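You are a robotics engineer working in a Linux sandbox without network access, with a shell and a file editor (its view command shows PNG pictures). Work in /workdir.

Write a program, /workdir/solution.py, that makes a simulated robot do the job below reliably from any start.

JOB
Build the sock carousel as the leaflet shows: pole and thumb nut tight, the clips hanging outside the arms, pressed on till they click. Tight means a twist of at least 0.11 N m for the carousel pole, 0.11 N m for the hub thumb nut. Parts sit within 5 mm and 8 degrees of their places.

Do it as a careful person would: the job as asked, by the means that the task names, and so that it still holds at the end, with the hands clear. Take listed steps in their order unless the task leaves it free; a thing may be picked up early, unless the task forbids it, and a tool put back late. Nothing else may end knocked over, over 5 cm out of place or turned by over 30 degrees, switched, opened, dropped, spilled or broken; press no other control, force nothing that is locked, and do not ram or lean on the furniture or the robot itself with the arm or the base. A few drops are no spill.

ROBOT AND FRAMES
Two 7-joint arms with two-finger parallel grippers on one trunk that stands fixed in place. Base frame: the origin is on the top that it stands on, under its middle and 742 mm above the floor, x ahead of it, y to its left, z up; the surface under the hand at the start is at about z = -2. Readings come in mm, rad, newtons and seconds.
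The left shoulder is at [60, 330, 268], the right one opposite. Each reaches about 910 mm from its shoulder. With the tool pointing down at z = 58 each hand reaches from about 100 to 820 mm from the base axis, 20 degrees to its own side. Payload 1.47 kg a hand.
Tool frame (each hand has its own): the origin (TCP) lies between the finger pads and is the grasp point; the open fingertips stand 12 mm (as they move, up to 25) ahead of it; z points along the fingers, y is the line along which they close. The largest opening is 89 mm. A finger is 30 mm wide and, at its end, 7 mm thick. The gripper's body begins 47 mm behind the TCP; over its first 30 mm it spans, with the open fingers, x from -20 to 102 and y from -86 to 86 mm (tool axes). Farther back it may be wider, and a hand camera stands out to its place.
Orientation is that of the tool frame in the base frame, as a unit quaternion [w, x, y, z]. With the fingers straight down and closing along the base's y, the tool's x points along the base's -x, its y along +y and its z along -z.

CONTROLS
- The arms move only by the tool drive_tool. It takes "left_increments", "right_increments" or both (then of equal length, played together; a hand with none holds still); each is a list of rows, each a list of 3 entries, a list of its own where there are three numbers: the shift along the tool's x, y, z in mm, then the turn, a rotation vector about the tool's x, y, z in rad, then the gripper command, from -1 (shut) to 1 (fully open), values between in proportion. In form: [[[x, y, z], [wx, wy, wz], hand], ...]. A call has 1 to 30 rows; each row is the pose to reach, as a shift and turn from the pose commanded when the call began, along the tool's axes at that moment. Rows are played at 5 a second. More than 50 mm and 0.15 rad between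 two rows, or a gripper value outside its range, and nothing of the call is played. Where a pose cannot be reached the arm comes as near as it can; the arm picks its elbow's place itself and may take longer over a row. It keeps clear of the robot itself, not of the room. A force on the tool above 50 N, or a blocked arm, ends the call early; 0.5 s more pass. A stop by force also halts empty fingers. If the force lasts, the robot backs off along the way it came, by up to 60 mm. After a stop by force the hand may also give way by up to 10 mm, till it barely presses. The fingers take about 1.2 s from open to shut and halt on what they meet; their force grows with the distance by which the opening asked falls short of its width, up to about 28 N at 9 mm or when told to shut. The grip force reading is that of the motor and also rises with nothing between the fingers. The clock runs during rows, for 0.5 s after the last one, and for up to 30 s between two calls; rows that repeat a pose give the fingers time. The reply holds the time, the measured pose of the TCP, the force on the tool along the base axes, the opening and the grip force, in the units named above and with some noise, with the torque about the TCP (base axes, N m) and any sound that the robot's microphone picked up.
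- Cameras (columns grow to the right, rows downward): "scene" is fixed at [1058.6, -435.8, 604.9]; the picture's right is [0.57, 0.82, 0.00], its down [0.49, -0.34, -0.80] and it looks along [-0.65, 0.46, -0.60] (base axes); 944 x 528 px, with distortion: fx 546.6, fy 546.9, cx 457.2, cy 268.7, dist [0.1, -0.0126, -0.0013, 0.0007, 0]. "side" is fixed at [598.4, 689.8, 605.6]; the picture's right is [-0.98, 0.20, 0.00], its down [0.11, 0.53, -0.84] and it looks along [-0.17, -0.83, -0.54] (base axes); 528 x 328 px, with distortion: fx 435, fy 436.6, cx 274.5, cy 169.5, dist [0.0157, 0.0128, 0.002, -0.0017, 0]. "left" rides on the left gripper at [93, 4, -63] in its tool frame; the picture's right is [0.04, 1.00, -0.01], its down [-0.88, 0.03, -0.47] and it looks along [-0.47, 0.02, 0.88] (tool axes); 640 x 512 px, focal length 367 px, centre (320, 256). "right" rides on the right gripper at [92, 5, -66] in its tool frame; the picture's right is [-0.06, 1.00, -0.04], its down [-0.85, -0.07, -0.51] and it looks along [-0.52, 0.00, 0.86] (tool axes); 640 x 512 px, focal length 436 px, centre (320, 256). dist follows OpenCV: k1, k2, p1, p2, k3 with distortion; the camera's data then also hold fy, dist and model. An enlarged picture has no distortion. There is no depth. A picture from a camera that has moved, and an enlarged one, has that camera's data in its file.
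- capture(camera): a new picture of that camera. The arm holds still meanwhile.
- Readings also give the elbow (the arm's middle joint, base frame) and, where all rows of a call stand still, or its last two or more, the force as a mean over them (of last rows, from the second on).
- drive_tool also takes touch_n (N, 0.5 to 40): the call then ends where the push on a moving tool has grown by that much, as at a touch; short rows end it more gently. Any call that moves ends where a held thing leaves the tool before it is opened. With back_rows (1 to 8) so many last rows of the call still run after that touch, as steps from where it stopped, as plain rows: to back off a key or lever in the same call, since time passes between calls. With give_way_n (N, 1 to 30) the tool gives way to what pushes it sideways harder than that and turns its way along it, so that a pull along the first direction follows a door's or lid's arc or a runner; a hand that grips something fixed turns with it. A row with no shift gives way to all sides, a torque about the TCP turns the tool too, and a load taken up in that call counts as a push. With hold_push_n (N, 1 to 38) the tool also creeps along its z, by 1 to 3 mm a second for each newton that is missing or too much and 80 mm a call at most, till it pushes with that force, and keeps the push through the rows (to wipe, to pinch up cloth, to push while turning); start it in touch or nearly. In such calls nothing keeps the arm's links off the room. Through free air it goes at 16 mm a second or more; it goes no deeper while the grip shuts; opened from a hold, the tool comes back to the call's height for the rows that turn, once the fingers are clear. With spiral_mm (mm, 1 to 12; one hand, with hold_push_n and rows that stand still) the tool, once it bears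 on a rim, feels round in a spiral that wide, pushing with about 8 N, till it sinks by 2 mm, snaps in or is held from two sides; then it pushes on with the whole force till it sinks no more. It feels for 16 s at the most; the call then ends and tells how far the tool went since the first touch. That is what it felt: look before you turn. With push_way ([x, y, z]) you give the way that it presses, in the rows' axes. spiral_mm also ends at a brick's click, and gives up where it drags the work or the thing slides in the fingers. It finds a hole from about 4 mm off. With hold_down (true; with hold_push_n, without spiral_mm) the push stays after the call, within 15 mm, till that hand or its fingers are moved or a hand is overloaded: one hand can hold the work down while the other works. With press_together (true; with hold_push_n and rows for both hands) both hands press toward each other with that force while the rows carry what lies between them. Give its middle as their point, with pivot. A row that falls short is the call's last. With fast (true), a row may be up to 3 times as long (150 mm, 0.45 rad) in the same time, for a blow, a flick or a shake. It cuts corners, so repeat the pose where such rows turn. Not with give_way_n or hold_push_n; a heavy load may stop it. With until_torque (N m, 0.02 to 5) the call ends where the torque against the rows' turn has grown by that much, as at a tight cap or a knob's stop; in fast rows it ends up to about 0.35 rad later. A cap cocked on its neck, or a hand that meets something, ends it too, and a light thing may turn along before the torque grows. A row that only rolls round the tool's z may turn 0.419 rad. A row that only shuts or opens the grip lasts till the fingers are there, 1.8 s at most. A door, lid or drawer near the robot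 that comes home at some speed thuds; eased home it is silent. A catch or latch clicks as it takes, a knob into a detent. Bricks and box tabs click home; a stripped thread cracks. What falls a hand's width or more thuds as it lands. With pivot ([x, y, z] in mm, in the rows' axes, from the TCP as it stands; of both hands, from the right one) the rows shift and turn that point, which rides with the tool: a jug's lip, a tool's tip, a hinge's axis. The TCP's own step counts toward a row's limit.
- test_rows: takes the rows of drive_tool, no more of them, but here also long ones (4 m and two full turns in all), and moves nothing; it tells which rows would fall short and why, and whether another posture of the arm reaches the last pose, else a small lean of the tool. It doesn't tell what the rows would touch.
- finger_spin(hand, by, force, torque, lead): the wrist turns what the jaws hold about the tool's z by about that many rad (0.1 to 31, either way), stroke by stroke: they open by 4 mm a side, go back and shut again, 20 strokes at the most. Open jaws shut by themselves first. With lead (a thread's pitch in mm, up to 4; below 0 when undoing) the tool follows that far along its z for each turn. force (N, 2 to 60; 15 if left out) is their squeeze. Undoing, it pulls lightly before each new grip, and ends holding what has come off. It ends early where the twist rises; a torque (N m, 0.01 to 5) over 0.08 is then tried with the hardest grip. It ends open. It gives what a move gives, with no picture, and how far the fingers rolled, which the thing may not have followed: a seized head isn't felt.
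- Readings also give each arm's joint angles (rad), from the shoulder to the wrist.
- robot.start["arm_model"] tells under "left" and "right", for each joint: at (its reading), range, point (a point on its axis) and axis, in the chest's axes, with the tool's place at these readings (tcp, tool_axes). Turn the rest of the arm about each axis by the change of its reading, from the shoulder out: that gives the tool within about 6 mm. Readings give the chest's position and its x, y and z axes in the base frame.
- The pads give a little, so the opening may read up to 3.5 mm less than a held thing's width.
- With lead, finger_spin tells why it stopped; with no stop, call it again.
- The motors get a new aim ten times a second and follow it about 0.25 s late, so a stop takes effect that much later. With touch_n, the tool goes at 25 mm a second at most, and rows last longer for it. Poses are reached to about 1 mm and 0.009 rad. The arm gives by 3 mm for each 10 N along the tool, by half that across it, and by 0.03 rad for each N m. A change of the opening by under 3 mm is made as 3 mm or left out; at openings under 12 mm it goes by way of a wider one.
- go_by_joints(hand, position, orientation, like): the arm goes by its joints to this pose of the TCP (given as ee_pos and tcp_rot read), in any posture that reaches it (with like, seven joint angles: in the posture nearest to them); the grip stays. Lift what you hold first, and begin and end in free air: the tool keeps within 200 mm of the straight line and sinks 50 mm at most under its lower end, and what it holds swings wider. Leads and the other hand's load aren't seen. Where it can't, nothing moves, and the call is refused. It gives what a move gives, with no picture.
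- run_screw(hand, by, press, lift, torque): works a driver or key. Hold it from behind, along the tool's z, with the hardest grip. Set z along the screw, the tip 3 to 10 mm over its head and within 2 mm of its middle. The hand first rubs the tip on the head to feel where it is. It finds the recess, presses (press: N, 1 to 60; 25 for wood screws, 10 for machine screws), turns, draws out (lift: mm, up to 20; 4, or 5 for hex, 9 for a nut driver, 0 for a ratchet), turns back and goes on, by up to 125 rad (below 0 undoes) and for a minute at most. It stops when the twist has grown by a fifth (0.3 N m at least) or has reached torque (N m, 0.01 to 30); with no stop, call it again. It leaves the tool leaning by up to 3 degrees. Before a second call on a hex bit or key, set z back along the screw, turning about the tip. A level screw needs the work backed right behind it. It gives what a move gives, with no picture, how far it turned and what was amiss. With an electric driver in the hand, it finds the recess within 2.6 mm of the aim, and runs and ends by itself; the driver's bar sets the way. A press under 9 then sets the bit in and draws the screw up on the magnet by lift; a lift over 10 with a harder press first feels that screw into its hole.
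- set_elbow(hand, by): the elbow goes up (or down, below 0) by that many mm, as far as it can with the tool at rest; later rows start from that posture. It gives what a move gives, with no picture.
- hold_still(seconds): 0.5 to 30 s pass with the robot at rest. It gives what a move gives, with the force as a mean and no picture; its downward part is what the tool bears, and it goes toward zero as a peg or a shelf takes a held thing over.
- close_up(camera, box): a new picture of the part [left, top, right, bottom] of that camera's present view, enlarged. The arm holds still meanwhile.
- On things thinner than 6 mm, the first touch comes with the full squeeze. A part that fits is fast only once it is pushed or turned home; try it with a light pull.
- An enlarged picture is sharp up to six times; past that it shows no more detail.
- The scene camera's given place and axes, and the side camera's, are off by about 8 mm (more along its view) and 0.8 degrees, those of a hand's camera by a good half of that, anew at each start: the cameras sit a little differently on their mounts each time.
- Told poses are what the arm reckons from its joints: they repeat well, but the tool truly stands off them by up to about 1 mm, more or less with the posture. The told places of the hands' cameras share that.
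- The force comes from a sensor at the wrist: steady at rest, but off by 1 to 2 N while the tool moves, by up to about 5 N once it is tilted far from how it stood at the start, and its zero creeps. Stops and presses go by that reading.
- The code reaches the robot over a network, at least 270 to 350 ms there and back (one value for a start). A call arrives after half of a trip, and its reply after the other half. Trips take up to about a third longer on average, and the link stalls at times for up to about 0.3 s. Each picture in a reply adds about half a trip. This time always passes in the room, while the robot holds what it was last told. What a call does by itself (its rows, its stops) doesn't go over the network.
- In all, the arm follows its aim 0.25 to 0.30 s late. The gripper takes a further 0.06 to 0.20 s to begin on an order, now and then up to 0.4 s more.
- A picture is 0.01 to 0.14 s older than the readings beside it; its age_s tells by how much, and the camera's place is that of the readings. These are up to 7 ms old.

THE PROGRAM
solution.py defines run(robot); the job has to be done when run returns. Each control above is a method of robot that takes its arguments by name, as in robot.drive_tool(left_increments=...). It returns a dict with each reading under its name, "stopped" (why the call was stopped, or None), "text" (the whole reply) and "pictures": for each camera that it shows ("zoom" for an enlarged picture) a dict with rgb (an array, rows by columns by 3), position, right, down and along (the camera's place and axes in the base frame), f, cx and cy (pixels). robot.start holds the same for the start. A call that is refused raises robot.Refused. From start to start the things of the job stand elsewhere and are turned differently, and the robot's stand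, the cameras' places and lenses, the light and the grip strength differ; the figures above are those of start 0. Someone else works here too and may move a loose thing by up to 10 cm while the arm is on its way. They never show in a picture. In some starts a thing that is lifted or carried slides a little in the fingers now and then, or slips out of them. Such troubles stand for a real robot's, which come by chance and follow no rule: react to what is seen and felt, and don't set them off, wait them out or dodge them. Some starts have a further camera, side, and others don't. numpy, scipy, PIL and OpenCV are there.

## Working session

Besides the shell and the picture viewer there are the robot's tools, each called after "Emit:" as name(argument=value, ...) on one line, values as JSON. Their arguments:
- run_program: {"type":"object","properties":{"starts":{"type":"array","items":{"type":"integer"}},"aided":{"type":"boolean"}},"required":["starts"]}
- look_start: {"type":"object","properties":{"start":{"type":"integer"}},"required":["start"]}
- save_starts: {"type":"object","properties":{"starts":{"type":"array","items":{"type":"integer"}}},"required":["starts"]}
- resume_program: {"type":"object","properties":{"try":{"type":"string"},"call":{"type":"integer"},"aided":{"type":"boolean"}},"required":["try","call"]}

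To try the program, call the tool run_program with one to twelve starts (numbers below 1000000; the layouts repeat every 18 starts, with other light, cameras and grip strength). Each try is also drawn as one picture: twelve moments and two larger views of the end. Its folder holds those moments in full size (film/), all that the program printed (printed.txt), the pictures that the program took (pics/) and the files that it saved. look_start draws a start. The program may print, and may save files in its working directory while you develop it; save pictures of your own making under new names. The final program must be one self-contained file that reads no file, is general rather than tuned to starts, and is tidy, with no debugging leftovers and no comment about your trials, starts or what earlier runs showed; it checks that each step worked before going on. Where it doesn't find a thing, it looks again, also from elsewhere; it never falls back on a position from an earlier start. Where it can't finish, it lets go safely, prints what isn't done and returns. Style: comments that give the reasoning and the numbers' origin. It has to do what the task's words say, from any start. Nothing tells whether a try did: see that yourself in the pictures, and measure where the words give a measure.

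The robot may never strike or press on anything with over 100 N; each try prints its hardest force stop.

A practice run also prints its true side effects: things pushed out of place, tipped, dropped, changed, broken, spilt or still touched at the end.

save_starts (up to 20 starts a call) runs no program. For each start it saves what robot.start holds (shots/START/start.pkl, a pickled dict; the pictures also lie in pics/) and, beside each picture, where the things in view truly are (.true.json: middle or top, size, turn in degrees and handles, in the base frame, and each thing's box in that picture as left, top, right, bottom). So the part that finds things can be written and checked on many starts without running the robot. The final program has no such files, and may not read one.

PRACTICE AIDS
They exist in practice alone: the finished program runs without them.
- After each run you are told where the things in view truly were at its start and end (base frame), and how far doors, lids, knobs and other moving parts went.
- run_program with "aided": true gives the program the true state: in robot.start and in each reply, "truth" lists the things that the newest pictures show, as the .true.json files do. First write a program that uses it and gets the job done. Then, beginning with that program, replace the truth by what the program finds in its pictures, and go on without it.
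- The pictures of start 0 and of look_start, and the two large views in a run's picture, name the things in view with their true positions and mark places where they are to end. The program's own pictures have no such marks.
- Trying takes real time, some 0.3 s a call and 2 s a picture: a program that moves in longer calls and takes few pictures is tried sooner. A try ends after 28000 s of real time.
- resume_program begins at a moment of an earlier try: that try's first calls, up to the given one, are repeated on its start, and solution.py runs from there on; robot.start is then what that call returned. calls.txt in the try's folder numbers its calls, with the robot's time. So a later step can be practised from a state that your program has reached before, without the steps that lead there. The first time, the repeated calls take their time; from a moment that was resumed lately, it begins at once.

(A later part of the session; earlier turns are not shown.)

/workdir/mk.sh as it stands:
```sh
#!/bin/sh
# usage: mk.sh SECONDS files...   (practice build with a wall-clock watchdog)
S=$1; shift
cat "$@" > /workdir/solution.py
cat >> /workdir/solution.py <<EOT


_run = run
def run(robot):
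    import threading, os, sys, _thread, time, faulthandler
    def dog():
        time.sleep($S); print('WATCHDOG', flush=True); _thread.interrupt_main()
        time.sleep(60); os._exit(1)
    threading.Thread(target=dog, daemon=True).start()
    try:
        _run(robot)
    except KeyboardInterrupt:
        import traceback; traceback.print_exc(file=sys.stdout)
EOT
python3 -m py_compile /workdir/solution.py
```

Emit:
run_program(starts=[54,55,56,57,59,61,64,65,67,69,70,71], aided=true)

```text
start 54: the program ran to its end; ended at 3817 s after 2415 calls; force stops 3, the hardest at 204 N; side effects: none; picture: runs/027_start54/film.png
truly, at the start (base frame, mm): arm hub middle [549.0, -47.0, 18.0], turned -86.0 degrees; hub cover middle [489.0, -119.0, 14.0], turned -138.0 degrees; carousel arm middle [711.0, -226.0, 12.0], turned -165.0 degrees; carousel arm middle [545.0, -132.0, 14.0], turned 53.0 degrees; carousel arm middle [561.0, -324.0, 7.0], turned 29.0 degrees; carousel arm middle [618.0, -166.0, 27.0], turned -32.0 degrees; carousel arm middle [598.0, -188.0, 27.0], turned -30.0 degrees; carousel arm middle [510.0, -207.0, 20.0], turned 150.0 degrees; carousel pole middle [185.0, 26.0, 25.0], turned -122.0 degrees; hub thumb nut middle [380.0, -134.0, 16.0], turned 55.0 degrees; sock clip middle [362.0, 113.0, 37.0], turned 46.0 degrees; sock clip middle [327.0, 136.0, 36.0], turned 58.0 degrees; sock clip middle [284.0, 145.0, 38.0], turned 58.0 degrees; sock clip middle [266.0, 171.0, 37.0], turned 55.0 degrees; sock clip middle [221.0, 184.0, 38.0], turned 58.0 degrees; sock clip middle [190.0, 204.0, 38.0], turned 58.0 degrees
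truly, at the end (base frame, mm): arm hub middle [428.0, -173.0, 208.0], turned 152.0 degrees; hub cover middle [427.0, -174.0, 233.0], turned 16.0 degrees; carousel arm middle [483.0, -202.0, 219.0], turned -28.0 degrees; carousel arm middle [376.0, -206.0, 215.0], turned -148.0 degrees; carousel arm middle [373.0, -145.0, 219.0], turned 153.0 degrees; carousel arm middle [431.0, -112.0, 222.0], turned 86.0 degrees; carousel arm middle [482.0, -144.0, 222.0], turned 27.0 degrees; carousel arm middle [431.0, -236.0, 215.0], turned -88.0 degrees; carousel pole middle [431.0, -169.0, 141.0], turned -103.0 degrees; hub thumb nut middle [427.0, -175.0, 246.0], turned 113.0 degrees; sock clip middle [131.0, 133.0, 15.0], turned 46.0 degrees; sock clip middle [329.0, 140.0, 34.0], turned 58.0 degrees; sock clip middle [334.0, -232.0, 206.0], turned -148.0 degrees; sock clip middle [434.0, -62.0, 218.0], turned 89.0 degrees; sock clip middle [526.0, -122.0, 218.0], turned 26.0 degrees; sock clip middle [526.0, -225.0, 212.0], turned -29.0 degrees
there is no free way for the arm.
there is no free way for the arm.
the clip is not right down.
the clip is not right down.
the clip is not on its seat.
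the clip does not find its way on.
the clip does not find its way on.
the fingers did not get the clip.
the clip does not find its way on.
the clip is not where it was.
Exception in thread Thread-1 (dog):
Traceback (most recent call last):
  File "solution.py", line 2237, in dog
    time.sleep(6500); print('WATCHDOG', flush=True); _thread.interrupt_main()
                      ~~~~~^^^^^^^^^^^^^^^^^^^^^^^^
TypeError: print() got an unexpected keyword argument 'flush'
the camera can't get a view.
the camera can't get a view.
the clip does not find its way on.
the clip does not find its way on.
the carousel is not as it was.
the carousel is not as it was.
the carousel is not as it was.
the carousel is not as it was.
the carousel is not as it was.
Not finished: the carousel is not as it was. Not fitted: 3 x clip

start 55: the program ran to its end; ended at 3171 s after 1805 calls; force stops 0; side effects: wj sock clip0 on the floor; picture: runs/027_start55/film.png
truly, at the start (base frame, mm): arm hub middle [362.0, -226.0, 14.0], turned -77.0 degrees; hub cover middle [356.0, -327.0, 10.0], turned 125.0 degrees; carousel arm middle [210.0, -386.0, 8.0], turned 26.0 degrees; carousel arm middle [433.0, -395.0, 0.0], turned 8.0 degrees; carousel arm middle [168.0, -305.0, 10.0], turned 111.0 degrees; carousel arm middle [258.0, -242.0, 23.0], turned 174.0 degrees; carousel arm middle [250.0, -202.0, 23.0], turned -176.0 degrees; carousel arm middle [249.0, -174.0, 23.0], turned 179.0 degrees; carousel pole middle [703.0, -170.0, 20.0], turned 91.0 degrees; hub thumb nut middle [403.0, -123.0, 3.0], turned 165.0 degrees; sock clip middle [614.0, -321.0, 33.0], turned -89.0 degrees; sock clip middle [650.0, -321.0, 33.0], turned -89.0 degrees; sock clip middle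 [686.0, -320.0, 33.0], turned -89.0 degrees; sock clip middle [725.0, -332.0, 32.0], turned -109.0 degrees; sock clip middle [766.0, -331.0, 32.0], turned -101.0 degrees; sock clip middle [795.0, -318.0, 33.0], turned -87.0 degrees
truly, at the end (base frame, mm): arm hub middle [501.0, -286.0, 201.0], turned 129.0 degrees; hub cover middle [501.0, -286.0, 225.0], turned 175.0 degrees; carousel arm middle [539.0, -334.0, 211.0], turned -51.0 degrees; carousel arm middle [463.0, -239.0, 211.0], turned 129.0 degrees; carousel arm middle [561.0, -279.0, 212.0], turned 7.0 degrees; carousel arm middle [441.0, -295.0, 212.0], turned -172.0 degrees; carousel arm middle [522.0, -230.0, 212.0], turned 70.0 degrees; carousel arm middle [474.0, -341.0, 211.0], turned -118.0 degrees; carousel pole middle [501.0, -286.0, 135.0], turned 20.0 degrees; hub thumb nut middle [501.0, -286.0, 238.0], turned -98.0 degrees; sock clip middle [859.0, -598.0, -740.0], turned 51.0 degrees; sock clip middle [609.0, -273.0, 205.0], turned 8.0 degrees; sock clip middle [393.0, -301.0, 205.0], turned -172.0 degrees; sock clip middle [569.0, -371.0, 205.0], turned -51.0 degrees; sock clip middle [432.0, -202.0, 205.0], turned 129.0 degrees; sock clip middle [451.0, -383.0, 205.0], turned -122.0 degrees
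the clip slipped out of the fingers.
the clip is not right down.
the clip is not right down.
the clip is not right down.
the clip is not on its seat.
the clip does not find its way on.
the fingers missed the clip.
the clip is not on its seat.
the clip is not where it was.
the clip is not where it was.
the clip is not where it was.
the clip is not where it was.
a missing clip is nowhere to be seen.
Not finished: a missing clip is nowhere to be seen. Not fitted: 2 x clip

start 56: the program ran to its end; ended at 1956 s after 1088 calls; force stops 0; side effects: none; picture: runs/027_start56/film.png
truly, at the start (base frame, mm): arm hub middle [406.0, -392.0, 19.0], turned -126.0 degrees; hub cover middle [408.0, -255.0, 15.0], turned -14.0 degrees; carousel arm middle [357.0, -412.0, 15.0], turned 87.0 degrees; carousel arm middle [418.0, -196.0, 8.0], turned 178.0 degrees; carousel arm middle [281.0, -128.0, 8.0], turned -103.0 degrees; carousel arm middle [305.0, -294.0, 15.0], turned -97.0 degrees; carousel arm middle [299.0, -260.0, 29.0], turned -175.0 degrees; carousel arm middle [297.0, -228.0, 29.0], turned -3.0 degrees; carousel pole middle [762.0, -264.0, 26.0], turned 87.0 degrees; hub thumb nut middle [717.0, -332.0, 17.0], turned 152.0 degrees; sock clip middle [645.0, -411.0, 39.0], turned -90.0 degrees; sock clip middle [697.0, -412.0, 39.0], turned -93.0 degrees; sock clip middle [732.0, -423.0, 38.0], turned -84.0 degrees; sock clip middle [770.0, -416.0, 39.0], turned -93.0 degrees; sock clip middle [807.0, -418.0, 39.0], turned -93.0 degrees; sock clip middle [844.0, -420.0, 39.0], turned -93.0 degrees
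truly, at the end (base frame, mm): arm hub middle [538.0, -358.0, 209.0], turned -117.0 degrees; hub cover middle [538.0, -358.0, 234.0], turned 102.0 degrees; carousel arm middle [476.0, -360.0, 220.0], turned -178.0 degrees; carousel arm middle [599.0, -355.0, 220.0], turned 3.0 degrees; carousel arm middle [504.0, -307.0, 220.0], turned 124.0 degrees; carousel arm middle [566.0, -303.0, 220.0], turned 62.0 degrees; carousel arm middle [572.0, -409.0, 220.0], turned -56.0 degrees; carousel arm middle [510.0, -413.0, 220.0], turned -116.0 degrees; carousel pole middle [538.0, -358.0, 143.0], turned -75.0 degrees; hub thumb nut middle [538.0, -358.0, 247.0], turned 45.0 degrees; sock clip middle [476.0, -266.0, 213.0], turned 124.0 degrees; sock clip middle [589.0, -260.0, 213.0], turned 63.0 degrees; sock clip middle [648.0, -353.0, 213.0], turned 3.0 degrees; sock clip middle [598.0, -450.0, 214.0], turned -58.0 degrees; sock clip middle [427.0, -361.0, 213.0], turned -179.0 degrees; sock clip middle [489.0, -457.0, 214.0], turned -119.0 degrees
the fingers did not get the arm.
The carousel is built.

start 57: the program ran to its end; ended at 347 s after 182 calls; force stops 0; side effects: none; picture: runs/027_start57/film.png
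truly, at the start (base frame, mm): arm hub middle [394.0, -343.0, 11.0], turned 173.0 degrees; hub cover middle [412.0, -255.0, 7.0], turned 64.0 degrees; carousel arm middle [150.0, -277.0, -1.0], turned -85.0 degrees; carousel arm middle [256.0, -349.0, 19.0], turned -109.0 degrees; carousel arm middle [403.0, -403.0, 7.0], turned -179.0 degrees; carousel arm middle [269.0, -276.0, 21.0], turned 3.0 degrees; carousel arm middle [266.0, -236.0, 21.0], turned -177.0 degrees; carousel arm middle [265.0, -205.0, 21.0], turned -176.0 degrees; carousel pole middle [740.0, -179.0, 18.0], turned 93.0 degrees; hub thumb nut middle [587.0, -150.0, 9.0], turned -91.0 degrees; sock clip middle [641.0, -348.0, 31.0], turned -74.0 degrees; sock clip middle [671.0, -348.0, 31.0], turned -89.0 degrees; sock clip middle [730.0, -351.0, 30.0], turned -78.0 degrees; sock clip middle [767.0, -333.0, 32.0], turned -87.0 degrees; sock clip middle [803.0, -345.0, 31.0], turned -80.0 degrees; sock clip middle [833.0, -329.0, 32.0], turned -86.0 degrees
truly, at the end (base frame, mm): arm hub middle [394.0, -343.0, 11.0], turned 173.0 degrees; hub cover middle [412.0, -255.0, 7.0], turned 64.0 degrees; carousel arm middle [150.0, -277.0, -1.0], turned -85.0 degrees; carousel arm middle [256.0, -349.0, 19.0], turned -109.0 degrees; carousel arm middle [403.0, -403.0, 7.0], turned -179.0 degrees; carousel arm middle [269.0, -276.0, 21.0], turned 3.0 degrees; carousel arm middle [266.0, -236.0, 21.0], turned -177.0 degrees; carousel arm middle [265.0, -205.0, 21.0], turned -176.0 degrees; carousel pole middle [740.0, -179.0, 18.0], turned 93.0 degrees; hub thumb nut middle [587.0, -150.0, 9.0], turned -91.0 degrees; sock clip middle [641.0, -348.0, 31.0], turned -74.0 degrees; sock clip middle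 [671.0, -348.0, 31.0], turned -89.0 degrees; sock clip middle [730.0, -351.0, 30.0], turned -78.0 degrees; sock clip middle [767.0, -333.0, 32.0], turned -87.0 degrees; sock clip middle [803.0, -345.0, 31.0], turned -80.0 degrees; sock clip middle [833.0, -329.0, 32.0], turned -86.0 degrees
the pictures of the hub don't agree.
the pictures of the hub don't agree.
the pictures of the hub don't agree.
Not finished: the pictures of the hub don't agree. Not fitted: 1 x pole, 1 x hub, 6 x arm, 1 x cover, 1 x nut,

start 59: the program ran to its end; ended at 1445 s after 769 calls; force stops 0; side effects: none; picture: runs/027_start59/film.png
truly, at the start (base frame, mm): arm hub middle [402.0, -331.0, 17.0], turned 1.0 degrees; hub cover middle [393.0, -222.0, 14.0], turned -162.0 degrees; carousel arm middle [276.0, -373.0, 26.0], turned -173.0 degrees; carousel arm middle [200.0, -303.0, 14.0], turned -85.0 degrees; carousel arm middle [148.0, -259.0, 10.0], turned 74.0 degrees; carousel arm middle [279.0, -280.0, 26.0], turned -4.0 degrees; carousel arm middle [282.0, -243.0, 26.0], turned -4.0 degrees; carousel arm middle [280.0, -183.0, 20.0], turned -141.0 degrees; carousel pole middle [731.0, -244.0, 24.0], turned 86.0 degrees; hub thumb nut middle [662.0, -304.0, 15.0], turned 54.0 degrees; sock clip middle [618.0, -392.0, 36.0], turned -112.0 degrees; sock clip middle [658.0, -401.0, 35.0], turned -73.0 degrees; sock clip middle [703.0, -389.0, 36.0], turned -94.0 degrees; sock clip middle [744.0, -405.0, 35.0], turned -80.0 degrees; sock clip middle [774.0, -393.0, 36.0], turned -94.0 degrees; sock clip middle [809.0, -395.0, 36.0], turned -94.0 degrees
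truly, at the end (base frame, mm): arm hub middle [515.0, -333.0, 200.0], turned -111.0 degrees; hub cover middle [393.0, -222.0, 14.0], turned -162.0 degrees; carousel arm middle [477.0, -287.0, 211.0], turned 131.0 degrees; carousel arm middle [200.0, -303.0, 14.0], turned -85.0 degrees; carousel arm middle [151.0, -249.0, 10.0], turned 76.0 degrees; carousel arm middle [456.0, -340.0, 211.0], turned -173.0 degrees; carousel arm middle [552.0, -379.0, 213.0], turned -51.0 degrees; carousel arm middle [535.0, -277.0, 211.0], turned 71.0 degrees; carousel pole middle [514.0, -332.0, 136.0], turned -66.0 degrees; hub thumb nut middle [663.0, -304.0, 15.0], turned 54.0 degrees; sock clip middle [618.0, -392.0, 35.0], turned -110.0 degrees; sock clip middle [658.0, -401.0, 35.0], turned -73.0 degrees; sock clip middle [703.0, -389.0, 36.0], turned -94.0 degrees; sock clip middle [744.0, -406.0, 35.0], turned -79.0 degrees; sock clip middle [774.0, -393.0, 36.0], turned -94.0 degrees; sock clip middle [809.0, -396.0, 36.0], turned -94.0 degrees
the fingers did not get the arm.
there is no free way for the arm.
the fingers did not get the arm.
the fingers did not get the arm.
there is no free way for the arm.
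the arm is not where it was.
there is no free way for the arm.
Not finished: there is no free way for the arm. Not fitted: 2 x arm, 1 x cover, 1 x nut, 6 x clip

start 61: the program ran to its end; ended at 287 s after 158 calls; force stops 0; side effects: none; picture: runs/027_start61/film.png
truly, at the start (base frame, mm): arm hub middle [582.0, -429.0, 14.0], turned 37.0 degrees; hub cover middle [484.0, -413.0, 10.0], turned 139.0 degrees; carousel arm middle [627.0, -533.0, 8.0], turned -132.0 degrees; carousel arm middle [557.0, -613.0, 10.0], turned 9.0 degrees; carousel arm middle [382.0, -529.0, 3.0], turned 81.0 degrees; carousel arm middle [497.0, -527.0, 23.0], turned -102.0 degrees; carousel arm middle [459.0, -521.0, 23.0], turned -100.0 degrees; carousel arm middle [426.0, -504.0, 23.0], turned -101.0 degrees; carousel pole middle [510.0, -59.0, 20.0], turned 170.0 degrees; hub thumb nut middle [562.0, -136.0, 11.0], turned 56.0 degrees; sock clip middle [651.0, -176.0, 33.0], turned -16.0 degrees; sock clip middle [649.0, -140.0, 33.0], turned -10.0 degrees; sock clip middle [655.0, -104.0, 33.0], turned -10.0 degrees; sock clip middle [672.0, -72.0, 32.0], turned -19.0 degrees; sock clip middle [686.0, -31.0, 31.0], turned -25.0 degrees; sock clip middle [678.0, 11.0, 33.0], turned -23.0 degrees
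truly, at the end (base frame, mm): arm hub middle [582.0, -429.0, 14.0], turned 37.0 degrees; hub cover middle [484.0, -413.0, 10.0], turned 139.0 degrees; carousel arm middle [627.0, -533.0, 8.0], turned -132.0 degrees; carousel arm middle [557.0, -613.0, 10.0], turned 9.0 degrees; carousel arm middle [382.0, -529.0, 3.0], turned 81.0 degrees; carousel arm middle [497.0, -527.0, 23.0], turned -102.0 degrees; carousel arm middle [459.0, -521.0, 23.0], turned -100.0 degrees; carousel arm middle [426.0, -504.0, 23.0], turned -101.0 degrees; carousel pole middle [510.0, -59.0, 20.0], turned 170.0 degrees; hub thumb nut middle [562.0, -136.0, 11.0], turned 56.0 degrees; sock clip middle [651.0, -176.0, 33.0], turned -16.0 degrees; sock clip middle [649.0, -140.0, 33.0], turned -10.0 degrees; sock clip middle [655.0, -104.0, 33.0], turned -10.0 degrees; sock clip middle [672.0, -72.0, 32.0], turned -19.0 degrees; sock clip middle [686.0, -31.0, 31.0], turned -25.0 degrees; sock clip middle [678.0, 11.0, 33.0], turned -23.0 degrees
the hub can't be seen from all round.
the hub can't be seen from all round.
the hub can't be seen from all round.
Not finished: the hub can't be seen from all round. Not fitted: 1 x pole, 1 x hub, 6 x arm, 1 x cover, 1 x nut

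start 64: the program ran to its end; ended at 2019 s after 1207 calls; force stops 1, the hardest at 53 N; side effects: none; picture: runs/027_start64/film.png
truly, at the start (base frame, mm): arm hub middle [417.0, -365.0, 13.0], turned 68.0 degrees; hub cover middle [300.0, -265.0, 9.0], turned 177.0 degrees; carousel arm middle [190.0, -462.0, 16.0], turned 43.0 degrees; carousel arm middle [264.0, -507.0, 9.0], turned -41.0 degrees; carousel arm middle [342.0, -483.0, 9.0], turned -29.0 degrees; carousel arm middle [268.0, -407.0, 22.0], turned -125.0 degrees; carousel arm middle [242.0, -370.0, 22.0], turned 42.0 degrees; carousel arm middle [198.0, -351.0, 22.0], turned -124.0 degrees; carousel pole middle [479.0, 7.0, 20.0], turned 145.0 degrees; hub thumb nut middle [545.0, -27.0, 11.0], turned -124.0 degrees; sock clip middle [549.0, -155.0, 33.0], turned -35.0 degrees; sock clip middle [575.0, -134.0, 32.0], turned -27.0 degrees; sock clip middle [590.0, -95.0, 33.0], turned -35.0 degrees; sock clip middle [620.0, -65.0, 32.0], turned -19.0 degrees; sock clip middle [644.0, -30.0, 32.0], turned -37.0 degrees; sock clip middle [670.0, -6.0, 32.0], turned -26.0 degrees
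truly, at the end (base frame, mm): arm hub middle [320.0, -185.0, 13.0], turned -168.0 degrees; hub cover middle [300.0, -265.0, 9.0], turned 177.0 degrees; carousel arm middle [301.0, -243.0, 24.0], turned -109.0 degrees; carousel arm middle [340.0, -127.0, 23.0], turned 71.0 degrees; carousel arm middle [183.0, -199.0, -1.0], turned -142.0 degrees; carousel arm middle [261.0, -197.0, 26.0], turned -169.0 degrees; carousel arm middle [361.0, -230.0, 24.0], turned -48.0 degrees; carousel arm middle [379.0, -173.0, 27.0], turned 12.0 degrees; carousel pole middle [441.0, -230.0, 135.0], turned 130.0 degrees; hub thumb nut middle [545.0, -27.0, 11.0], turned -124.0 degrees; sock clip middle [549.0, -155.0, 33.0], turned -35.0 degrees; sock clip middle [575.0, -134.0, 32.0], turned -28.0 degrees; sock clip middle [591.0, -95.0, 33.0], turned -35.0 degrees; sock clip middle [621.0, -65.0, 32.0], turned -19.0 degrees; sock clip middle [645.0, -31.0, 32.0], turned -36.0 degrees; sock clip middle [672.0, -7.0, 31.0], turned -26.0 degrees
the arm does not find its way on.
the arm does not find its way on.
the fingers missed the arm.
the arm is not on its seat.
the fingers missed the arm.
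the carousel is not as it was.
the carousel is not as it was.
the carousel is not as it was.
Not finished: the carousel is not as it was. Not fitted: 1 x arm, 1 x cover, 1 x nut, 6 x clip

start 65: the program ran to its end; ended at 1249 s after 714 calls; force stops 0; side effects: none; picture: runs/027_start65/film.png
truly, at the start (base frame, mm): arm hub middle [354.0, -402.0, 16.0], turned -1.0 degrees; hub cover middle [385.0, -260.0, 12.0], turned -111.0 degrees; carousel arm middle [165.0, -357.0, 16.0], turned -108.0 degrees; carousel arm middle [251.0, -421.0, 26.0], turned 175.0 degrees; carousel arm middle [242.0, -177.0, 5.0], turned -9.0 degrees; carousel arm middle [257.0, -315.0, 26.0], turned 174.0 degrees; carousel arm middle [262.0, -259.0, 26.0], turned 172.0 degrees; carousel arm middle [272.0, -221.0, 26.0], turned -179.0 degrees; carousel pole middle [730.0, -271.0, 23.0], turned 86.0 degrees; hub thumb nut middle [781.0, -224.0, 6.0], turned -53.0 degrees; sock clip middle [613.0, -430.0, 35.0], turned -110.0 degrees; sock clip middle [662.0, -420.0, 36.0], turned -94.0 degrees; sock clip middle [699.0, -422.0, 36.0], turned -94.0 degrees; sock clip middle [736.0, -425.0, 36.0], turned -92.0 degrees; sock clip middle [762.0, -440.0, 35.0], turned -104.0 degrees; sock clip middle [810.0, -430.0, 36.0], turned -94.0 degrees
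truly, at the end (base frame, mm): arm hub middle [503.0, -361.0, 208.0], turned 162.0 degrees; hub cover middle [386.0, -260.0, 12.0], turned -111.0 degrees; carousel arm middle [165.0, -357.0, 16.0], turned -109.0 degrees; carousel arm middle [490.0, -301.0, 219.0], turned 103.0 degrees; carousel arm middle [549.0, -320.0, 220.0], turned 42.0 degrees; carousel arm middle [515.0, -422.0, 220.0], turned -80.0 degrees; carousel arm middle [444.0, -343.0, 219.0], turned 162.0 degrees; carousel arm middle [456.0, -402.0, 219.0], turned -140.0 degrees; carousel pole middle [503.0, -362.0, 141.0], turned 81.0 degrees; hub thumb nut middle [782.0, -224.0, 5.0], turned -54.0 degrees; sock clip middle [613.0, -430.0, 35.0], turned -110.0 degrees; sock clip middle [662.0, -420.0, 36.0], turned -94.0 degrees; sock clip middle [699.0, -423.0, 36.0], turned -94.0 degrees; sock clip middle [736.0, -425.0, 36.0], turned -94.0 degrees; sock clip middle [762.0, -440.0, 35.0], turned -104.0 degrees; sock clip middle [810.0, -431.0, 36.0], turned -94.0 degrees
the fingers did not get the arm.
the fingers did not get the arm.
the fingers did not get the arm.
the fingers did not get the arm.
the fingers did not get the arm.
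the fingers did not get the arm.
the fingers did not get the arm.
Not finished: the fingers did not get the arm. Not fitted: 1 x arm, 1 x cover, 1 x nut, 6 x clip

start 67: the program ran to its end; ended at 1333 s after 781 calls; force stops 0; side effects: none; picture: runs/027_start67/film.png
truly, at the start (base frame, mm): arm hub middle [372.0, -313.0, 15.0], turned -60.0 degrees; hub cover middle [374.0, -157.0, 11.0], turned 83.0 degrees; carousel arm middle [193.0, -238.0, 17.0], turned 177.0 degrees; carousel arm middle [177.0, -313.0, 9.0], turned -62.0 degrees; carousel arm middle [178.0, -140.0, 11.0], turned 104.0 degrees; carousel arm middle [278.0, -215.0, 24.0], turned 169.0 degrees; carousel arm middle [277.0, -179.0, 24.0], turned 171.0 degrees; carousel arm middle [272.0, -142.0, 24.0], turned 173.0 degrees; carousel pole middle [731.0, -146.0, 21.0], turned 90.0 degrees; hub thumb nut middle [905.0, -359.0, 2.0], turned -109.0 degrees; sock clip middle [646.0, -309.0, 34.0], turned -101.0 degrees; sock clip middle [682.0, -307.0, 34.0], turned -97.0 degrees; sock clip middle [722.0, -304.0, 34.0], turned -88.0 degrees; sock clip middle [752.0, -305.0, 34.0], turned -72.0 degrees; sock clip middle [783.0, -314.0, 32.0], turned -90.0 degrees; sock clip middle [835.0, -299.0, 35.0], turned -101.0 degrees
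truly, at the end (base frame, mm): arm hub middle [512.0, -250.0, 204.0], turned -111.0 degrees; hub cover middle [374.0, -157.0, 11.0], turned 83.0 degrees; carousel arm middle [533.0, -192.0, 215.0], turned 71.0 degrees; carousel arm middle [177.0, -313.0, 9.0], turned -62.0 degrees; carousel arm middle [452.0, -260.0, 215.0], turned -171.0 degrees; carousel arm middle [490.0, -307.0, 215.0], turned -112.0 degrees; carousel arm middle [473.0, -204.0, 215.0], turned 131.0 degrees; carousel arm middle [573.0, -241.0, 216.0], turned 9.0 degrees; carousel pole middle [512.0, -250.0, 138.0], turned -177.0 degrees; hub thumb nut middle [905.0, -359.0, 2.0], turned -109.0 degrees; sock clip middle [648.0, -309.0, 34.0], turned -99.0 degrees; sock clip middle [682.0, -307.0, 34.0], turned -97.0 degrees; sock clip middle [722.0, -304.0, 34.0], turned -88.0 degrees; sock clip middle [753.0, -305.0, 34.0], turned -69.0 degrees; sock clip middle [783.0, -314.0, 32.0], turned -90.0 degrees; sock clip middle [838.0, -345.0, 19.0], turned 91.0 degrees
the fingers did not get the arm.
the fingers did not get the arm.
the fingers did not get the arm.
the fingers did not get the arm.
there is no free way for the arm.
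the fingers did not get the arm.
the fingers did not get the arm.
Not finished: the fingers did not get the arm. Not fitted: 1 x arm, 1 x cover, 1 x nut, 6 x clip

start 69: the program ran to its end; ended at 3224 s after 1917 calls; force stops 5, the hardest at 171 N; side effects: none; picture: runs/027_start69/film.png
truly, at the start (base frame, mm): arm hub middle [389.0, -232.0, 14.0], turned 123.0 degrees; hub cover middle [391.0, -95.0, 10.0], turned -10.0 degrees; carousel arm middle [263.0, -231.0, 23.0], turned -161.0 degrees; carousel arm middle [292.0, -67.0, 10.0], turned 14.0 degrees; carousel arm middle [172.0, -73.0, 3.0], turned -171.0 degrees; carousel arm middle [276.0, -195.0, 24.0], turned -165.0 degrees; carousel arm middle [267.0, -141.0, 24.0], turned -173.0 degrees; carousel arm middle [252.0, -100.0, 24.0], turned 12.0 degrees; carousel pole middle [720.0, -4.0, 21.0], turned 103.0 degrees; hub thumb nut middle [699.0, 44.0, 3.0], turned -54.0 degrees; sock clip middle [661.0, -177.0, 34.0], turned -77.0 degrees; sock clip middle [699.0, -186.0, 33.0], turned -86.0 degrees; sock clip middle [734.0, -171.0, 33.0], turned -84.0 degrees; sock clip middle [772.0, -152.0, 34.0], turned -77.0 degrees; sock clip middle [805.0, -153.0, 33.0], turned -75.0 degrees; sock clip middle [840.0, -155.0, 32.0], turned -91.0 degrees
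truly, at the end (base frame, mm): arm hub middle [525.0, -161.0, 209.0], turned -159.0 degrees; hub cover middle [525.0, -161.0, 234.0], turned 109.0 degrees; carousel arm middle [535.0, -98.0, 220.0], turned 81.0 degrees; carousel arm middle [467.0, -183.0, 220.0], turned -159.0 degrees; carousel arm middle [479.0, -118.0, 220.0], turned 136.0 degrees; carousel arm middle [516.0, -223.0, 220.0], turned -98.0 degrees; carousel arm middle [576.0, -199.0, 220.0], turned -37.0 degrees; carousel arm middle [584.0, -138.0, 220.0], turned 21.0 degrees; carousel pole middle [525.0, -160.0, 141.0], turned 80.0 degrees; hub thumb nut middle [525.0, -160.0, 248.0], turned 92.0 degrees; sock clip middle [584.0, 47.0, 0.0], turned 122.0 degrees; sock clip middle [420.0, -201.0, 213.0], turned -159.0 degrees; sock clip middle [631.0, -120.0, 213.0], turned 21.0 degrees; sock clip middle [542.0, -49.0, 213.0], turned 81.0 degrees; sock clip middle [616.0, -229.0, 213.0], turned -39.0 degrees; sock clip middle [508.0, -273.0, 213.0], turned -100.0 degrees
the arm does not find its way on.
the arm does not find its way on.
the fingers missed the clip.
the clip is not on its seat.
the fingers missed the clip.
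the clip is not on its seat.
the fingers missed the clip.
the clip is not on its seat.
Exception in thread Thread-1 (dog):
Traceback (most recent call last):
  File "solution.py", line 2237, in dog
    time.sleep(6500); print('WATCHDOG', flush=True); _thread.interrupt_main()
                      ~~~~~^^^^^^^^^^^^^^^^^^^^^^^^
TypeError: print() got an unexpected keyword argument 'flush'
the clip is not where it was.
Not finished: the clip is not where it was. Not fitted: 1 x clip

start 70: the program ran to its end; ended at 2201 s after 1307 calls; force stops 0; side effects: wj sock clip0 on the floor; picture: runs/027_start70/film.png
truly, at the start (base frame, mm): arm hub middle [396.0, -293.0, 15.0], turned -82.0 degrees; hub cover middle [392.0, -178.0, 12.0], turned 99.0 degrees; carousel arm middle [320.0, -380.0, 12.0], turned -178.0 degrees; carousel arm middle [136.0, -153.0, 1.0], turned -80.0 degrees; carousel arm middle [234.0, -87.0, 5.0], turned 84.0 degrees; carousel arm middle [285.0, -241.0, 24.0], turned -174.0 degrees; carousel arm middle [289.0, -210.0, 24.0], turned 178.0 degrees; carousel arm middle [302.0, -170.0, 24.0], turned -7.0 degrees; carousel pole middle [728.0, -128.0, 22.0], turned 96.0 degrees; hub thumb nut middle [504.0, -131.0, 13.0], turned -76.0 degrees; sock clip middle [654.0, -284.0, 35.0], turned -84.0 degrees; sock clip middle [683.0, -293.0, 34.0], turned -94.0 degrees; sock clip middle [725.0, -276.0, 35.0], turned -84.0 degrees; sock clip middle [758.0, -283.0, 34.0], turned -88.0 degrees; sock clip middle [796.0, -269.0, 35.0], turned -84.0 degrees; sock clip middle [831.0, -265.0, 35.0], turned -84.0 degrees
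truly, at the end (base frame, mm): arm hub middle [528.0, -250.0, 200.0], turned 45.0 degrees; hub cover middle [528.0, -251.0, 224.0], turned 171.0 degrees; carousel arm middle [471.0, -235.0, 210.0], turned 165.0 degrees; carousel arm middle [570.0, -208.0, 210.0], turned 46.0 degrees; carousel arm middle [545.0, -308.0, 210.0], turned -73.0 degrees; carousel arm middle [514.0, -192.0, 210.0], turned 104.0 degrees; carousel arm middle [489.0, -295.0, 210.0], turned -130.0 degrees; carousel arm middle [586.0, -266.0, 210.0], turned -15.0 degrees; carousel pole middle [528.0, -251.0, 135.0], turned -2.0 degrees; hub thumb nut middle [528.0, -251.0, 237.0], turned -8.0 degrees; sock clip middle [744.0, -411.0, -738.0], turned 175.0 degrees; sock clip middle [325.0, -122.0, 9.0], turned 24.0 degrees; sock clip middle [234.0, -71.0, 2.0], turned -12.0 degrees; sock clip middle [458.0, -331.0, 204.0], turned -134.0 degrees; sock clip middle [425.0, -223.0, 204.0], turned 165.0 degrees; sock clip middle [559.0, -353.0, 204.0], turned -75.0 degrees
the clip is not right down.
the clip is not right down.
the clip is not right down.
the clip is not on its seat.
the clip slipped out of the fingers.
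the clip slipped out of the fingers.
the clip does not find its way on.
Not finished: the clip does not find its way on. Not fitted: 4 x clip

start 71: the program ran to its end; ended at 3081 s after 1765 calls; force stops 0; side effects: wj sock clip0 on the floor; picture: runs/027_start71/film.png
truly, at the start (base frame, mm): arm hub middle [379.0, -344.0, 19.0], turned -86.0 degrees; hub cover middle [375.0, -227.0, 15.0], turned 137.0 degrees; carousel arm middle [312.0, -423.0, 15.0], turned -3.0 degrees; carousel arm middle [187.0, -147.0, 12.0], turned -137.0 degrees; carousel arm middle [261.0, -319.0, 28.0], turned 0.0 degrees; carousel arm middle [271.0, -274.0, 28.0], turned 178.0 degrees; carousel arm middle [261.0, -239.0, 28.0], turned -180.0 degrees; carousel arm middle [261.0, -199.0, 28.0], turned -180.0 degrees; carousel pole middle [740.0, -209.0, 26.0], turned 90.0 degrees; hub thumb nut middle [703.0, -316.0, 16.0], turned -38.0 degrees; sock clip middle [644.0, -366.0, 39.0], turned -90.0 degrees; sock clip middle [686.0, -379.0, 38.0], turned -81.0 degrees; sock clip middle [720.0, -365.0, 39.0], turned -90.0 degrees; sock clip middle [756.0, -374.0, 38.0], turned -78.0 degrees; sock clip middle [793.0, -374.0, 38.0], turned -86.0 degrees; sock clip middle [834.0, -365.0, 39.0], turned -90.0 degrees
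truly, at the end (base frame, mm): arm hub middle [515.0, -318.0, 214.0], turned -79.0 degrees; hub cover middle [515.0, -319.0, 240.0], turned 77.0 degrees; carousel arm middle [468.0, -360.0, 225.0], turned -139.0 degrees; carousel arm middle [576.0, -339.0, 225.0], turned -19.0 degrees; carousel arm middle [528.0, -380.0, 225.0], turned -79.0 degrees; carousel arm middle [506.0, -256.0, 226.0], turned 98.0 degrees; carousel arm middle [564.0, -277.0, 225.0], turned 41.0 degrees; carousel arm middle [456.0, -297.0, 226.0], turned 161.0 degrees; carousel pole middle [515.0, -318.0, 146.0], turned 40.0 degrees; hub thumb nut middle [515.0, -318.0, 253.0], turned -132.0 degrees; sock clip middle [646.0, -976.0, -728.0], turned -90.0 degrees; sock clip middle [623.0, -356.0, 218.0], turned -20.0 degrees; sock clip middle [602.0, -244.0, 218.0], turned 41.0 degrees; sock clip middle [408.0, -281.0, 219.0], turned 161.0 degrees; sock clip middle [430.0, -393.0, 219.0], turned -139.0 degrees; sock clip middle [537.0, -430.0, 219.0], turned -80.0 degrees
the cover has been moved.
the cover is not where it was.
the clip does not find its way on.
the clip is not where it was.
the clip is not where it was.
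a missing clip is nowhere to be seen.
a missing clip is nowhere to be seen.
a missing clip is nowhere to be seen.
a missing clip is nowhere to be seen.
Not finished: a missing clip is nowhere to be seen. Not fitted: 1 x clip
```

```bash
cd /workdir; for s in 54 64 69; do echo "--$s"; grep -n "STOP" runs/027_start$s/log.txt | grep -v "touch" | cut -c1-220; done; for s in 54 55 56 59 64 65 67 69 70 71; do echo "--$s $(grep '^cal' runs/027_start$s/log.txt)"; grep "twist " runs/027_start$s/log.txt | grep -v spin| cut -c1-150; done
```

```text
--54
648:  STOP drive_tool stopped in row 17 (right hand): the force on the tool changed by as much as was asked; the commanded pose now lies on the row's line, as far along as the tool got [331. 141.  82.] [-0.2  0.8  1.7] c
755:  STOP drive_tool stopped in row 3 (right hand): the force on the tool changed by as much as was asked; the commanded pose now lies on the row's line, as far along as the tool got [381. 132. 106.] [-0.1  1.3  0.7] c1
871:  STOP drive_tool stopped in row 17 (right hand): the force on the tool changed by as much as was asked; the commanded pose now lies on the row's line, as far along as the tool got [150. 152.  78.] [-0.3  0.1  1.9] c
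926:  STOP go_by_joints stopped (right hand): the force on the tool passed its limit at 204 N (the readings are from after the stop) (hand on the robot's body); the commanded pose is now the measured one [-217.   -2.  83
927:  STOP go_by_joints stopped (right hand): the arm was blocked (hand on the robot's body); the commanded pose is now the measured one [-218.   -3.  838.] [-4.5  4.5  0.2] c1922
928:  STOP go_by_joints stopped (right hand): the arm was blocked (hand on the robot's body); the commanded pose is now the measured one [-218.   -3.  838.] [-2.1  3.2 -2.1] c1923
929:  STOP go_by_joints stopped (right hand): the arm was blocked (hand on the robot's body); the commanded pose is now the measured one [-219.   -3.  838.] [-1.7  2.7 -1.4] c1924
930:  STOP go_by_joints stopped (right hand): the arm was blocked (arm near the robot's body); the commanded pose is now the measured one [-216.  -10.  842.] [ 0.6 -0.1  1.8] c1927
931:  STOP go_by_joints stopped (right hand): the arm was blocked (hand on the robot's body); the commanded pose is now the measured one [-217.   -9.  841.] [-0.4  0.9  0.5] c1929
1066:  STOP go_by_joints stopped (right hand): the force on the tool passed its limit at 60 N (the readings are from after the stop); the commanded pose is now the measured one [354. 151. 231.] [-1.6  1.   0. ] c2151
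1067:  STOP drive_tool stopped in row 16 (right hand): the force on the tool changed by as much as was asked; the commanded pose now lies on the row's line, as far along as the tool got [330. 140.  80.] [-1.2  1.4  1. ] 
1169:  STOP go_by_joints stopped (right hand): the force on the tool passed its limit at 56 N (the readings are from after the stop); the commanded pose is now the measured one [350. 160. 254.] [-0.5  2.7 16. ] c2309
1170:  STOP drive_tool stopped in row 16 (right hand): the force on the tool changed by as much as was asked; the commanded pose now lies on the row's line, as far along as the tool got [329. 138.  81.] [-1.5  1.6  0.8] 
--64
576:  STOP drive_tool stopped in row 16 (right hand): the force on the tool changed by as much as was asked; the commanded pose now lies on the row's line, as far along as the tool got [535.  88.  42.] [ 0.5 -0.2  0. ] c
610:  STOP drive_tool stopped in row 1 (right hand): the force on the tool passed its limit at 53 N (the readings are from after the stop); the commanded pose is now the measured one [ 423. -220.  268.] [ 0.9 -1.3  2.3] 
--69
429:  STOP drive_tool stopped in row 17 (right hand): the force on the tool changed by as much as was asked; the commanded pose now lies on the row's line, as far along as the tool got [ 280. -225.   46.] [ 0.1  0.6 -0.1
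560:  STOP drive_tool stopped in row 16 (right hand): the force on the tool changed by as much as was asked; the commanded pose now lies on the row's line, as far along as the tool got [267.   4.  33.] [ 0.4  0.9 -0.6] c
956:  STOP go_by_joints stopped (right hand): the force on the tool passed its limit at 171 N (the readings are from after the stop); the commanded pose is now the measured one [-203. -207.  182.] [2.2 3.6 7.9] c1613
957:  STOP go_by_joints stopped (right hand): the force on the tool passed its limit at 80 N (the readings are from after the stop); the commanded pose is now the measured one [-143.   71.  207.] [ 1.5 -1.3  1. ] c1632
958:  STOP go_by_joints stopped (right hand): the force on the tool passed its limit at 64 N (the readings are from after the stop); the commanded pose is now the measured one [-142.   69.  210.] [ 1.2  0.9 -0.9] c1633
959:  STOP go_by_joints stopped (right hand): the force on the tool passed its limit at 65 N (the readings are from after the stop); the commanded pose is now the measured one [-134.   52.  205.] [0.9 2.1 0.5] c1634
960:  STOP go_by_joints stopped (right hand): the force on the tool passed its limit at 56 N (the readings are from after the stop); the commanded pose is now the measured one [-128.   49.  206.] [ 1.1  1.1 -0.9] c1635
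--54 cal 8 0.87 [-1.1 -3.9 -6.0] pole 217.5
    twist 0.11 0.09 0.16 0.14 0.16 0.13 0.16 0.18 0.19 0.15 0.11 0.15 0.20 0.20 0.15 0.15 0.15 0.20 [-0.3 0.0 4.3]
    twist 0.09 0.10 0.14 0.16 0.20 0.23 0.23 [-0.6 -0.5 8.6]
--55 cal 8 0.84 [2.0 -0.0 8.9] pole 213.1
    twist 0.13 0.12 0.20 0.13 0.13 0.15 0.17 0.18 0.17 0.17 0.13 0.16 0.18 0.15 0.17 0.14 0.17 0.19 [1.6 1.3 3.5]
    twist 0.06 0.08 0.09 0.11 0.11 0.15 0.16 0.21 0.23 0.25 [-1.4 0.3 7.6]
--56 cal 8 0.90 [0.3 -1.1 5.8] pole 215.9
    twist 0.12 0.19 0.19 0.20 0.18 [0.6 -0.3 8.2]
    twist 0.06 0.06 0.06 0.04 0.06 0.05 0.06 0.08 0.09 0.11 0.10 0.13 0.16 0.20 0.25 0.21 [1.4 0.4 7.8]
--59 cal 8 0.87 [6.3 5.2 2.5] pole 208.2
    twist 0.11 0.15 0.17 0.17 0.19 0.18 0.17 0.12 0.16 0.19 0.17 0.17 0.14 0.12 0.21 0.18 0.14 0.12 [0.2 -0.6 5.0]
--64 cal 8 0.88 [-0.5 -1.8 13.6] pole 213.2
    twist 0.14 0.16 0.15 0.12 0.16 0.17 0.18 0.19 0.18 [-1.5 -0.8 7.5]
--65 cal 8 0.92 [1.1 -1.9 -2.0] pole 216.8
    twist 0.14 0.16 0.17 0.17 0.18 0.08 0.09 0.13 0.18 0.20 0.16 0.14 0.16 0.19 0.18 0.17 0.14 0.13 [0.7 -0.2 4.1]
--67 cal 8 0.95 [2.5 2.6 -3.4] pole 215.2
    twist 0.14 0.12 0.16 0.17 0.19 0.19 0.17 0.14 0.13 0.17 0.21 0.13 0.15 0.16 0.20 0.21 0.19 [0.2 0.7 5.8]
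--69 cal 8 0.93 [1.9 -2.9 3.5] pole 221.2
    twist 0.14 0.17 0.17 0.19 0.19 0.20 [0.8 0.0 6.6]
    twist 0.09 0.12 0.12 0.15 0.16 0.18 0.20 0.21 0.27 [1.7 0.7 7.2]
--70 cal 8 0.87 [-4.6 3.4 0.2] pole 209.0
    twist 0.16 0.18 0.20 0.14 0.13 0.15 0.17 0.19 0.16 0.12 0.14 0.17 0.22 0.19 0.14 0.15 0.15 0.19 [-0.4 -0.3 5.2]
    twist 0.09 0.12 0.13 0.17 0.19 0.21 0.22 [0.1 -0.3 7.1]
--71 cal 8 0.96 [1.6 -2.4 3.5] pole 222.4
    twist 0.13 0.14 0.16 0.19 0.20 0.19 [-0.9 0.6 7.0]
    twist 0.14 0.18 0.14 0.11 0.15 0.21 0.20 0.28 [-0.6 0.5 9.1]
```

View /workdir/runs/027_start69/film.png

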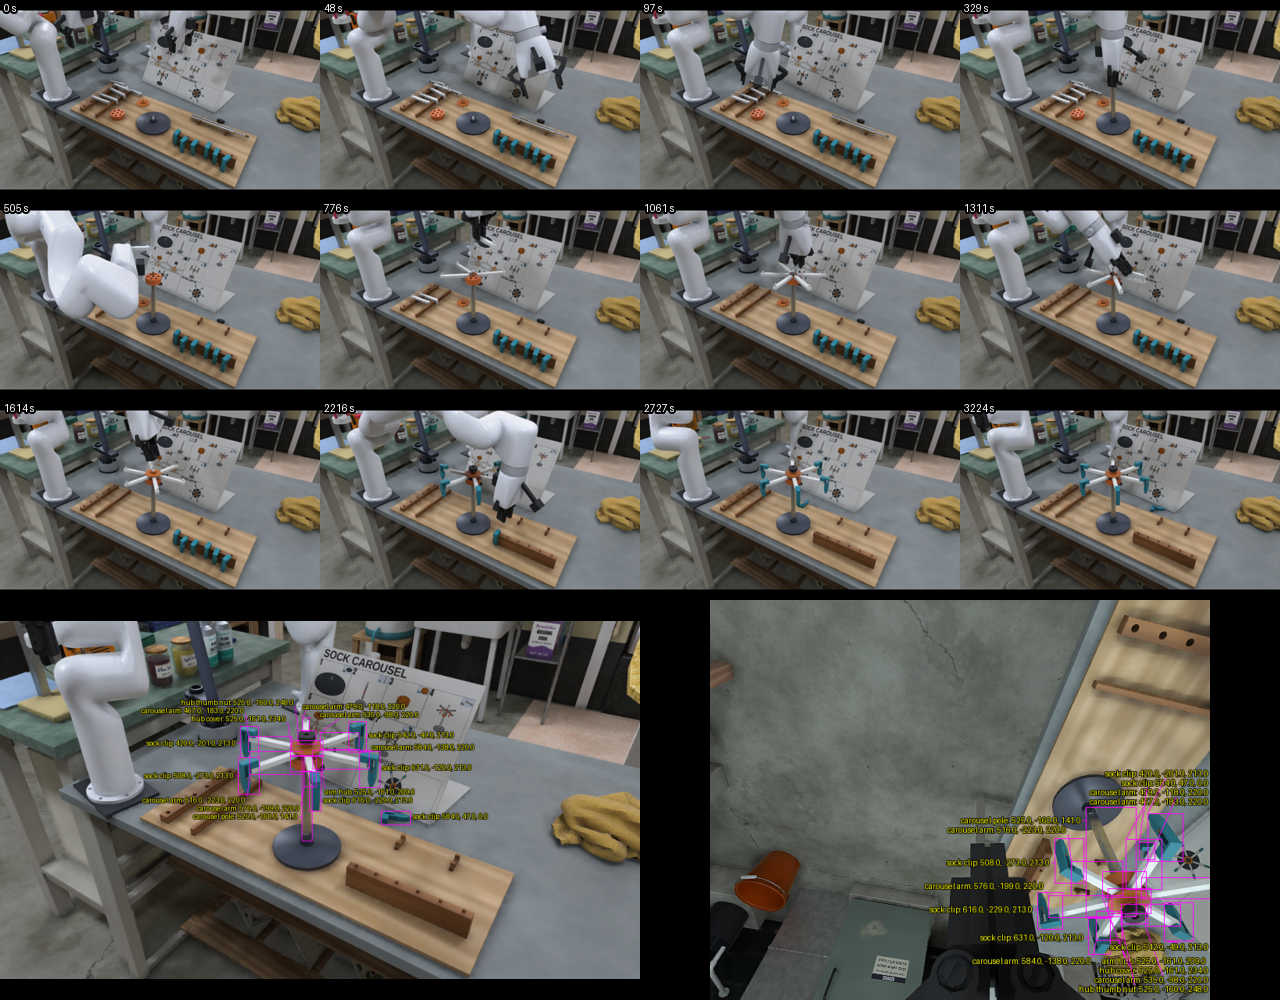

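```bash
cd /workdir; sed -i "s/print('WATCHDOG', flush=True)/print('WATCHDOG')/" mk.sh; sed -n 1608,1616p runs/027_start69/calls.txt | cut -c1-260; sed -n 1918,1923p runs/027_start54/calls.txt | cut -c1-260;  sed -n 950,957p runs/027_start69/log.txt | cut -c1-160; sed -n 920,926p runs/027_start54/log.txt | cut -c1-160
```

```text
1608 2715.3 s go_by_joints
1609 2718.3 s go_by_joints
1610 2720.4 s go_by_joints
1611 2722.3 s go_by_joints
1612 2725.0 s go_by_joints
1613 2727.0 s go_by_joints
1614 2729.1 s go_by_joints
1615 2730.6 s go_by_joints
1616 2732.0 s go_by_joints
1918 3270.4 s drive_tool
1919 3272.3 s drive_tool
1920 3273.7 s drive_tool
1921 3276.0 s drive_tool
1922 3276.3 s close_up
1923 3278.0 s go_by_joints
Setback: the fingers missed the clip. c1519
  refit [0.0 -0.6 -0.0] [-0.0 0.0 -0.5] 0.69 3276
  seat clip set 0.15 H 3.36 aside 1.70 angle 1.63 #102 c1525 E[-102.1  -41.9    4.6] 1/0
Setback: the clip is not on its seat. c1525
  refit [-0.0 0.1 0.0] [-0.0 0.1 -0.1] 0.69 3268
  refit [-0.0 -0.0 0.0] [-0.0 0.0 -0.0] 0.69 3269
  STOP go_by_joints stopped (right hand): the force on the tool passed its limit at 171 N (the readings are from after the stop); the commanded pose is now the 
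  STOP go_by_joints stopped (right hand): the force on the tool passed its limit at 80 N (the readings are from after the stop); the commanded pose is now the m
  refit [0.1 0.0 -0.0] [0.1 -0.0 0.1] 0.74 2626
== done clip t 2529 real 5788
inspect clip 3 0.06 moved 3.61 0.03 [488.2 429.8 33.4] up 1.00 #93 c1588 E[159.2 292.8  -1.6] 1/7
Setback: the clip is not where it was. c1588
  refit [0.1 -0.0 0.1] [-0.1 0.3 0.5] 0.72 2755
  refit [-0.0 0.0 0.0] [0.0 0.0 0.0] 0.72 2755
  STOP go_by_joints stopped (right hand): the force on the tool passed its limit at 204 N (the readings are from after the stop) (hand on the robot's body); the
```

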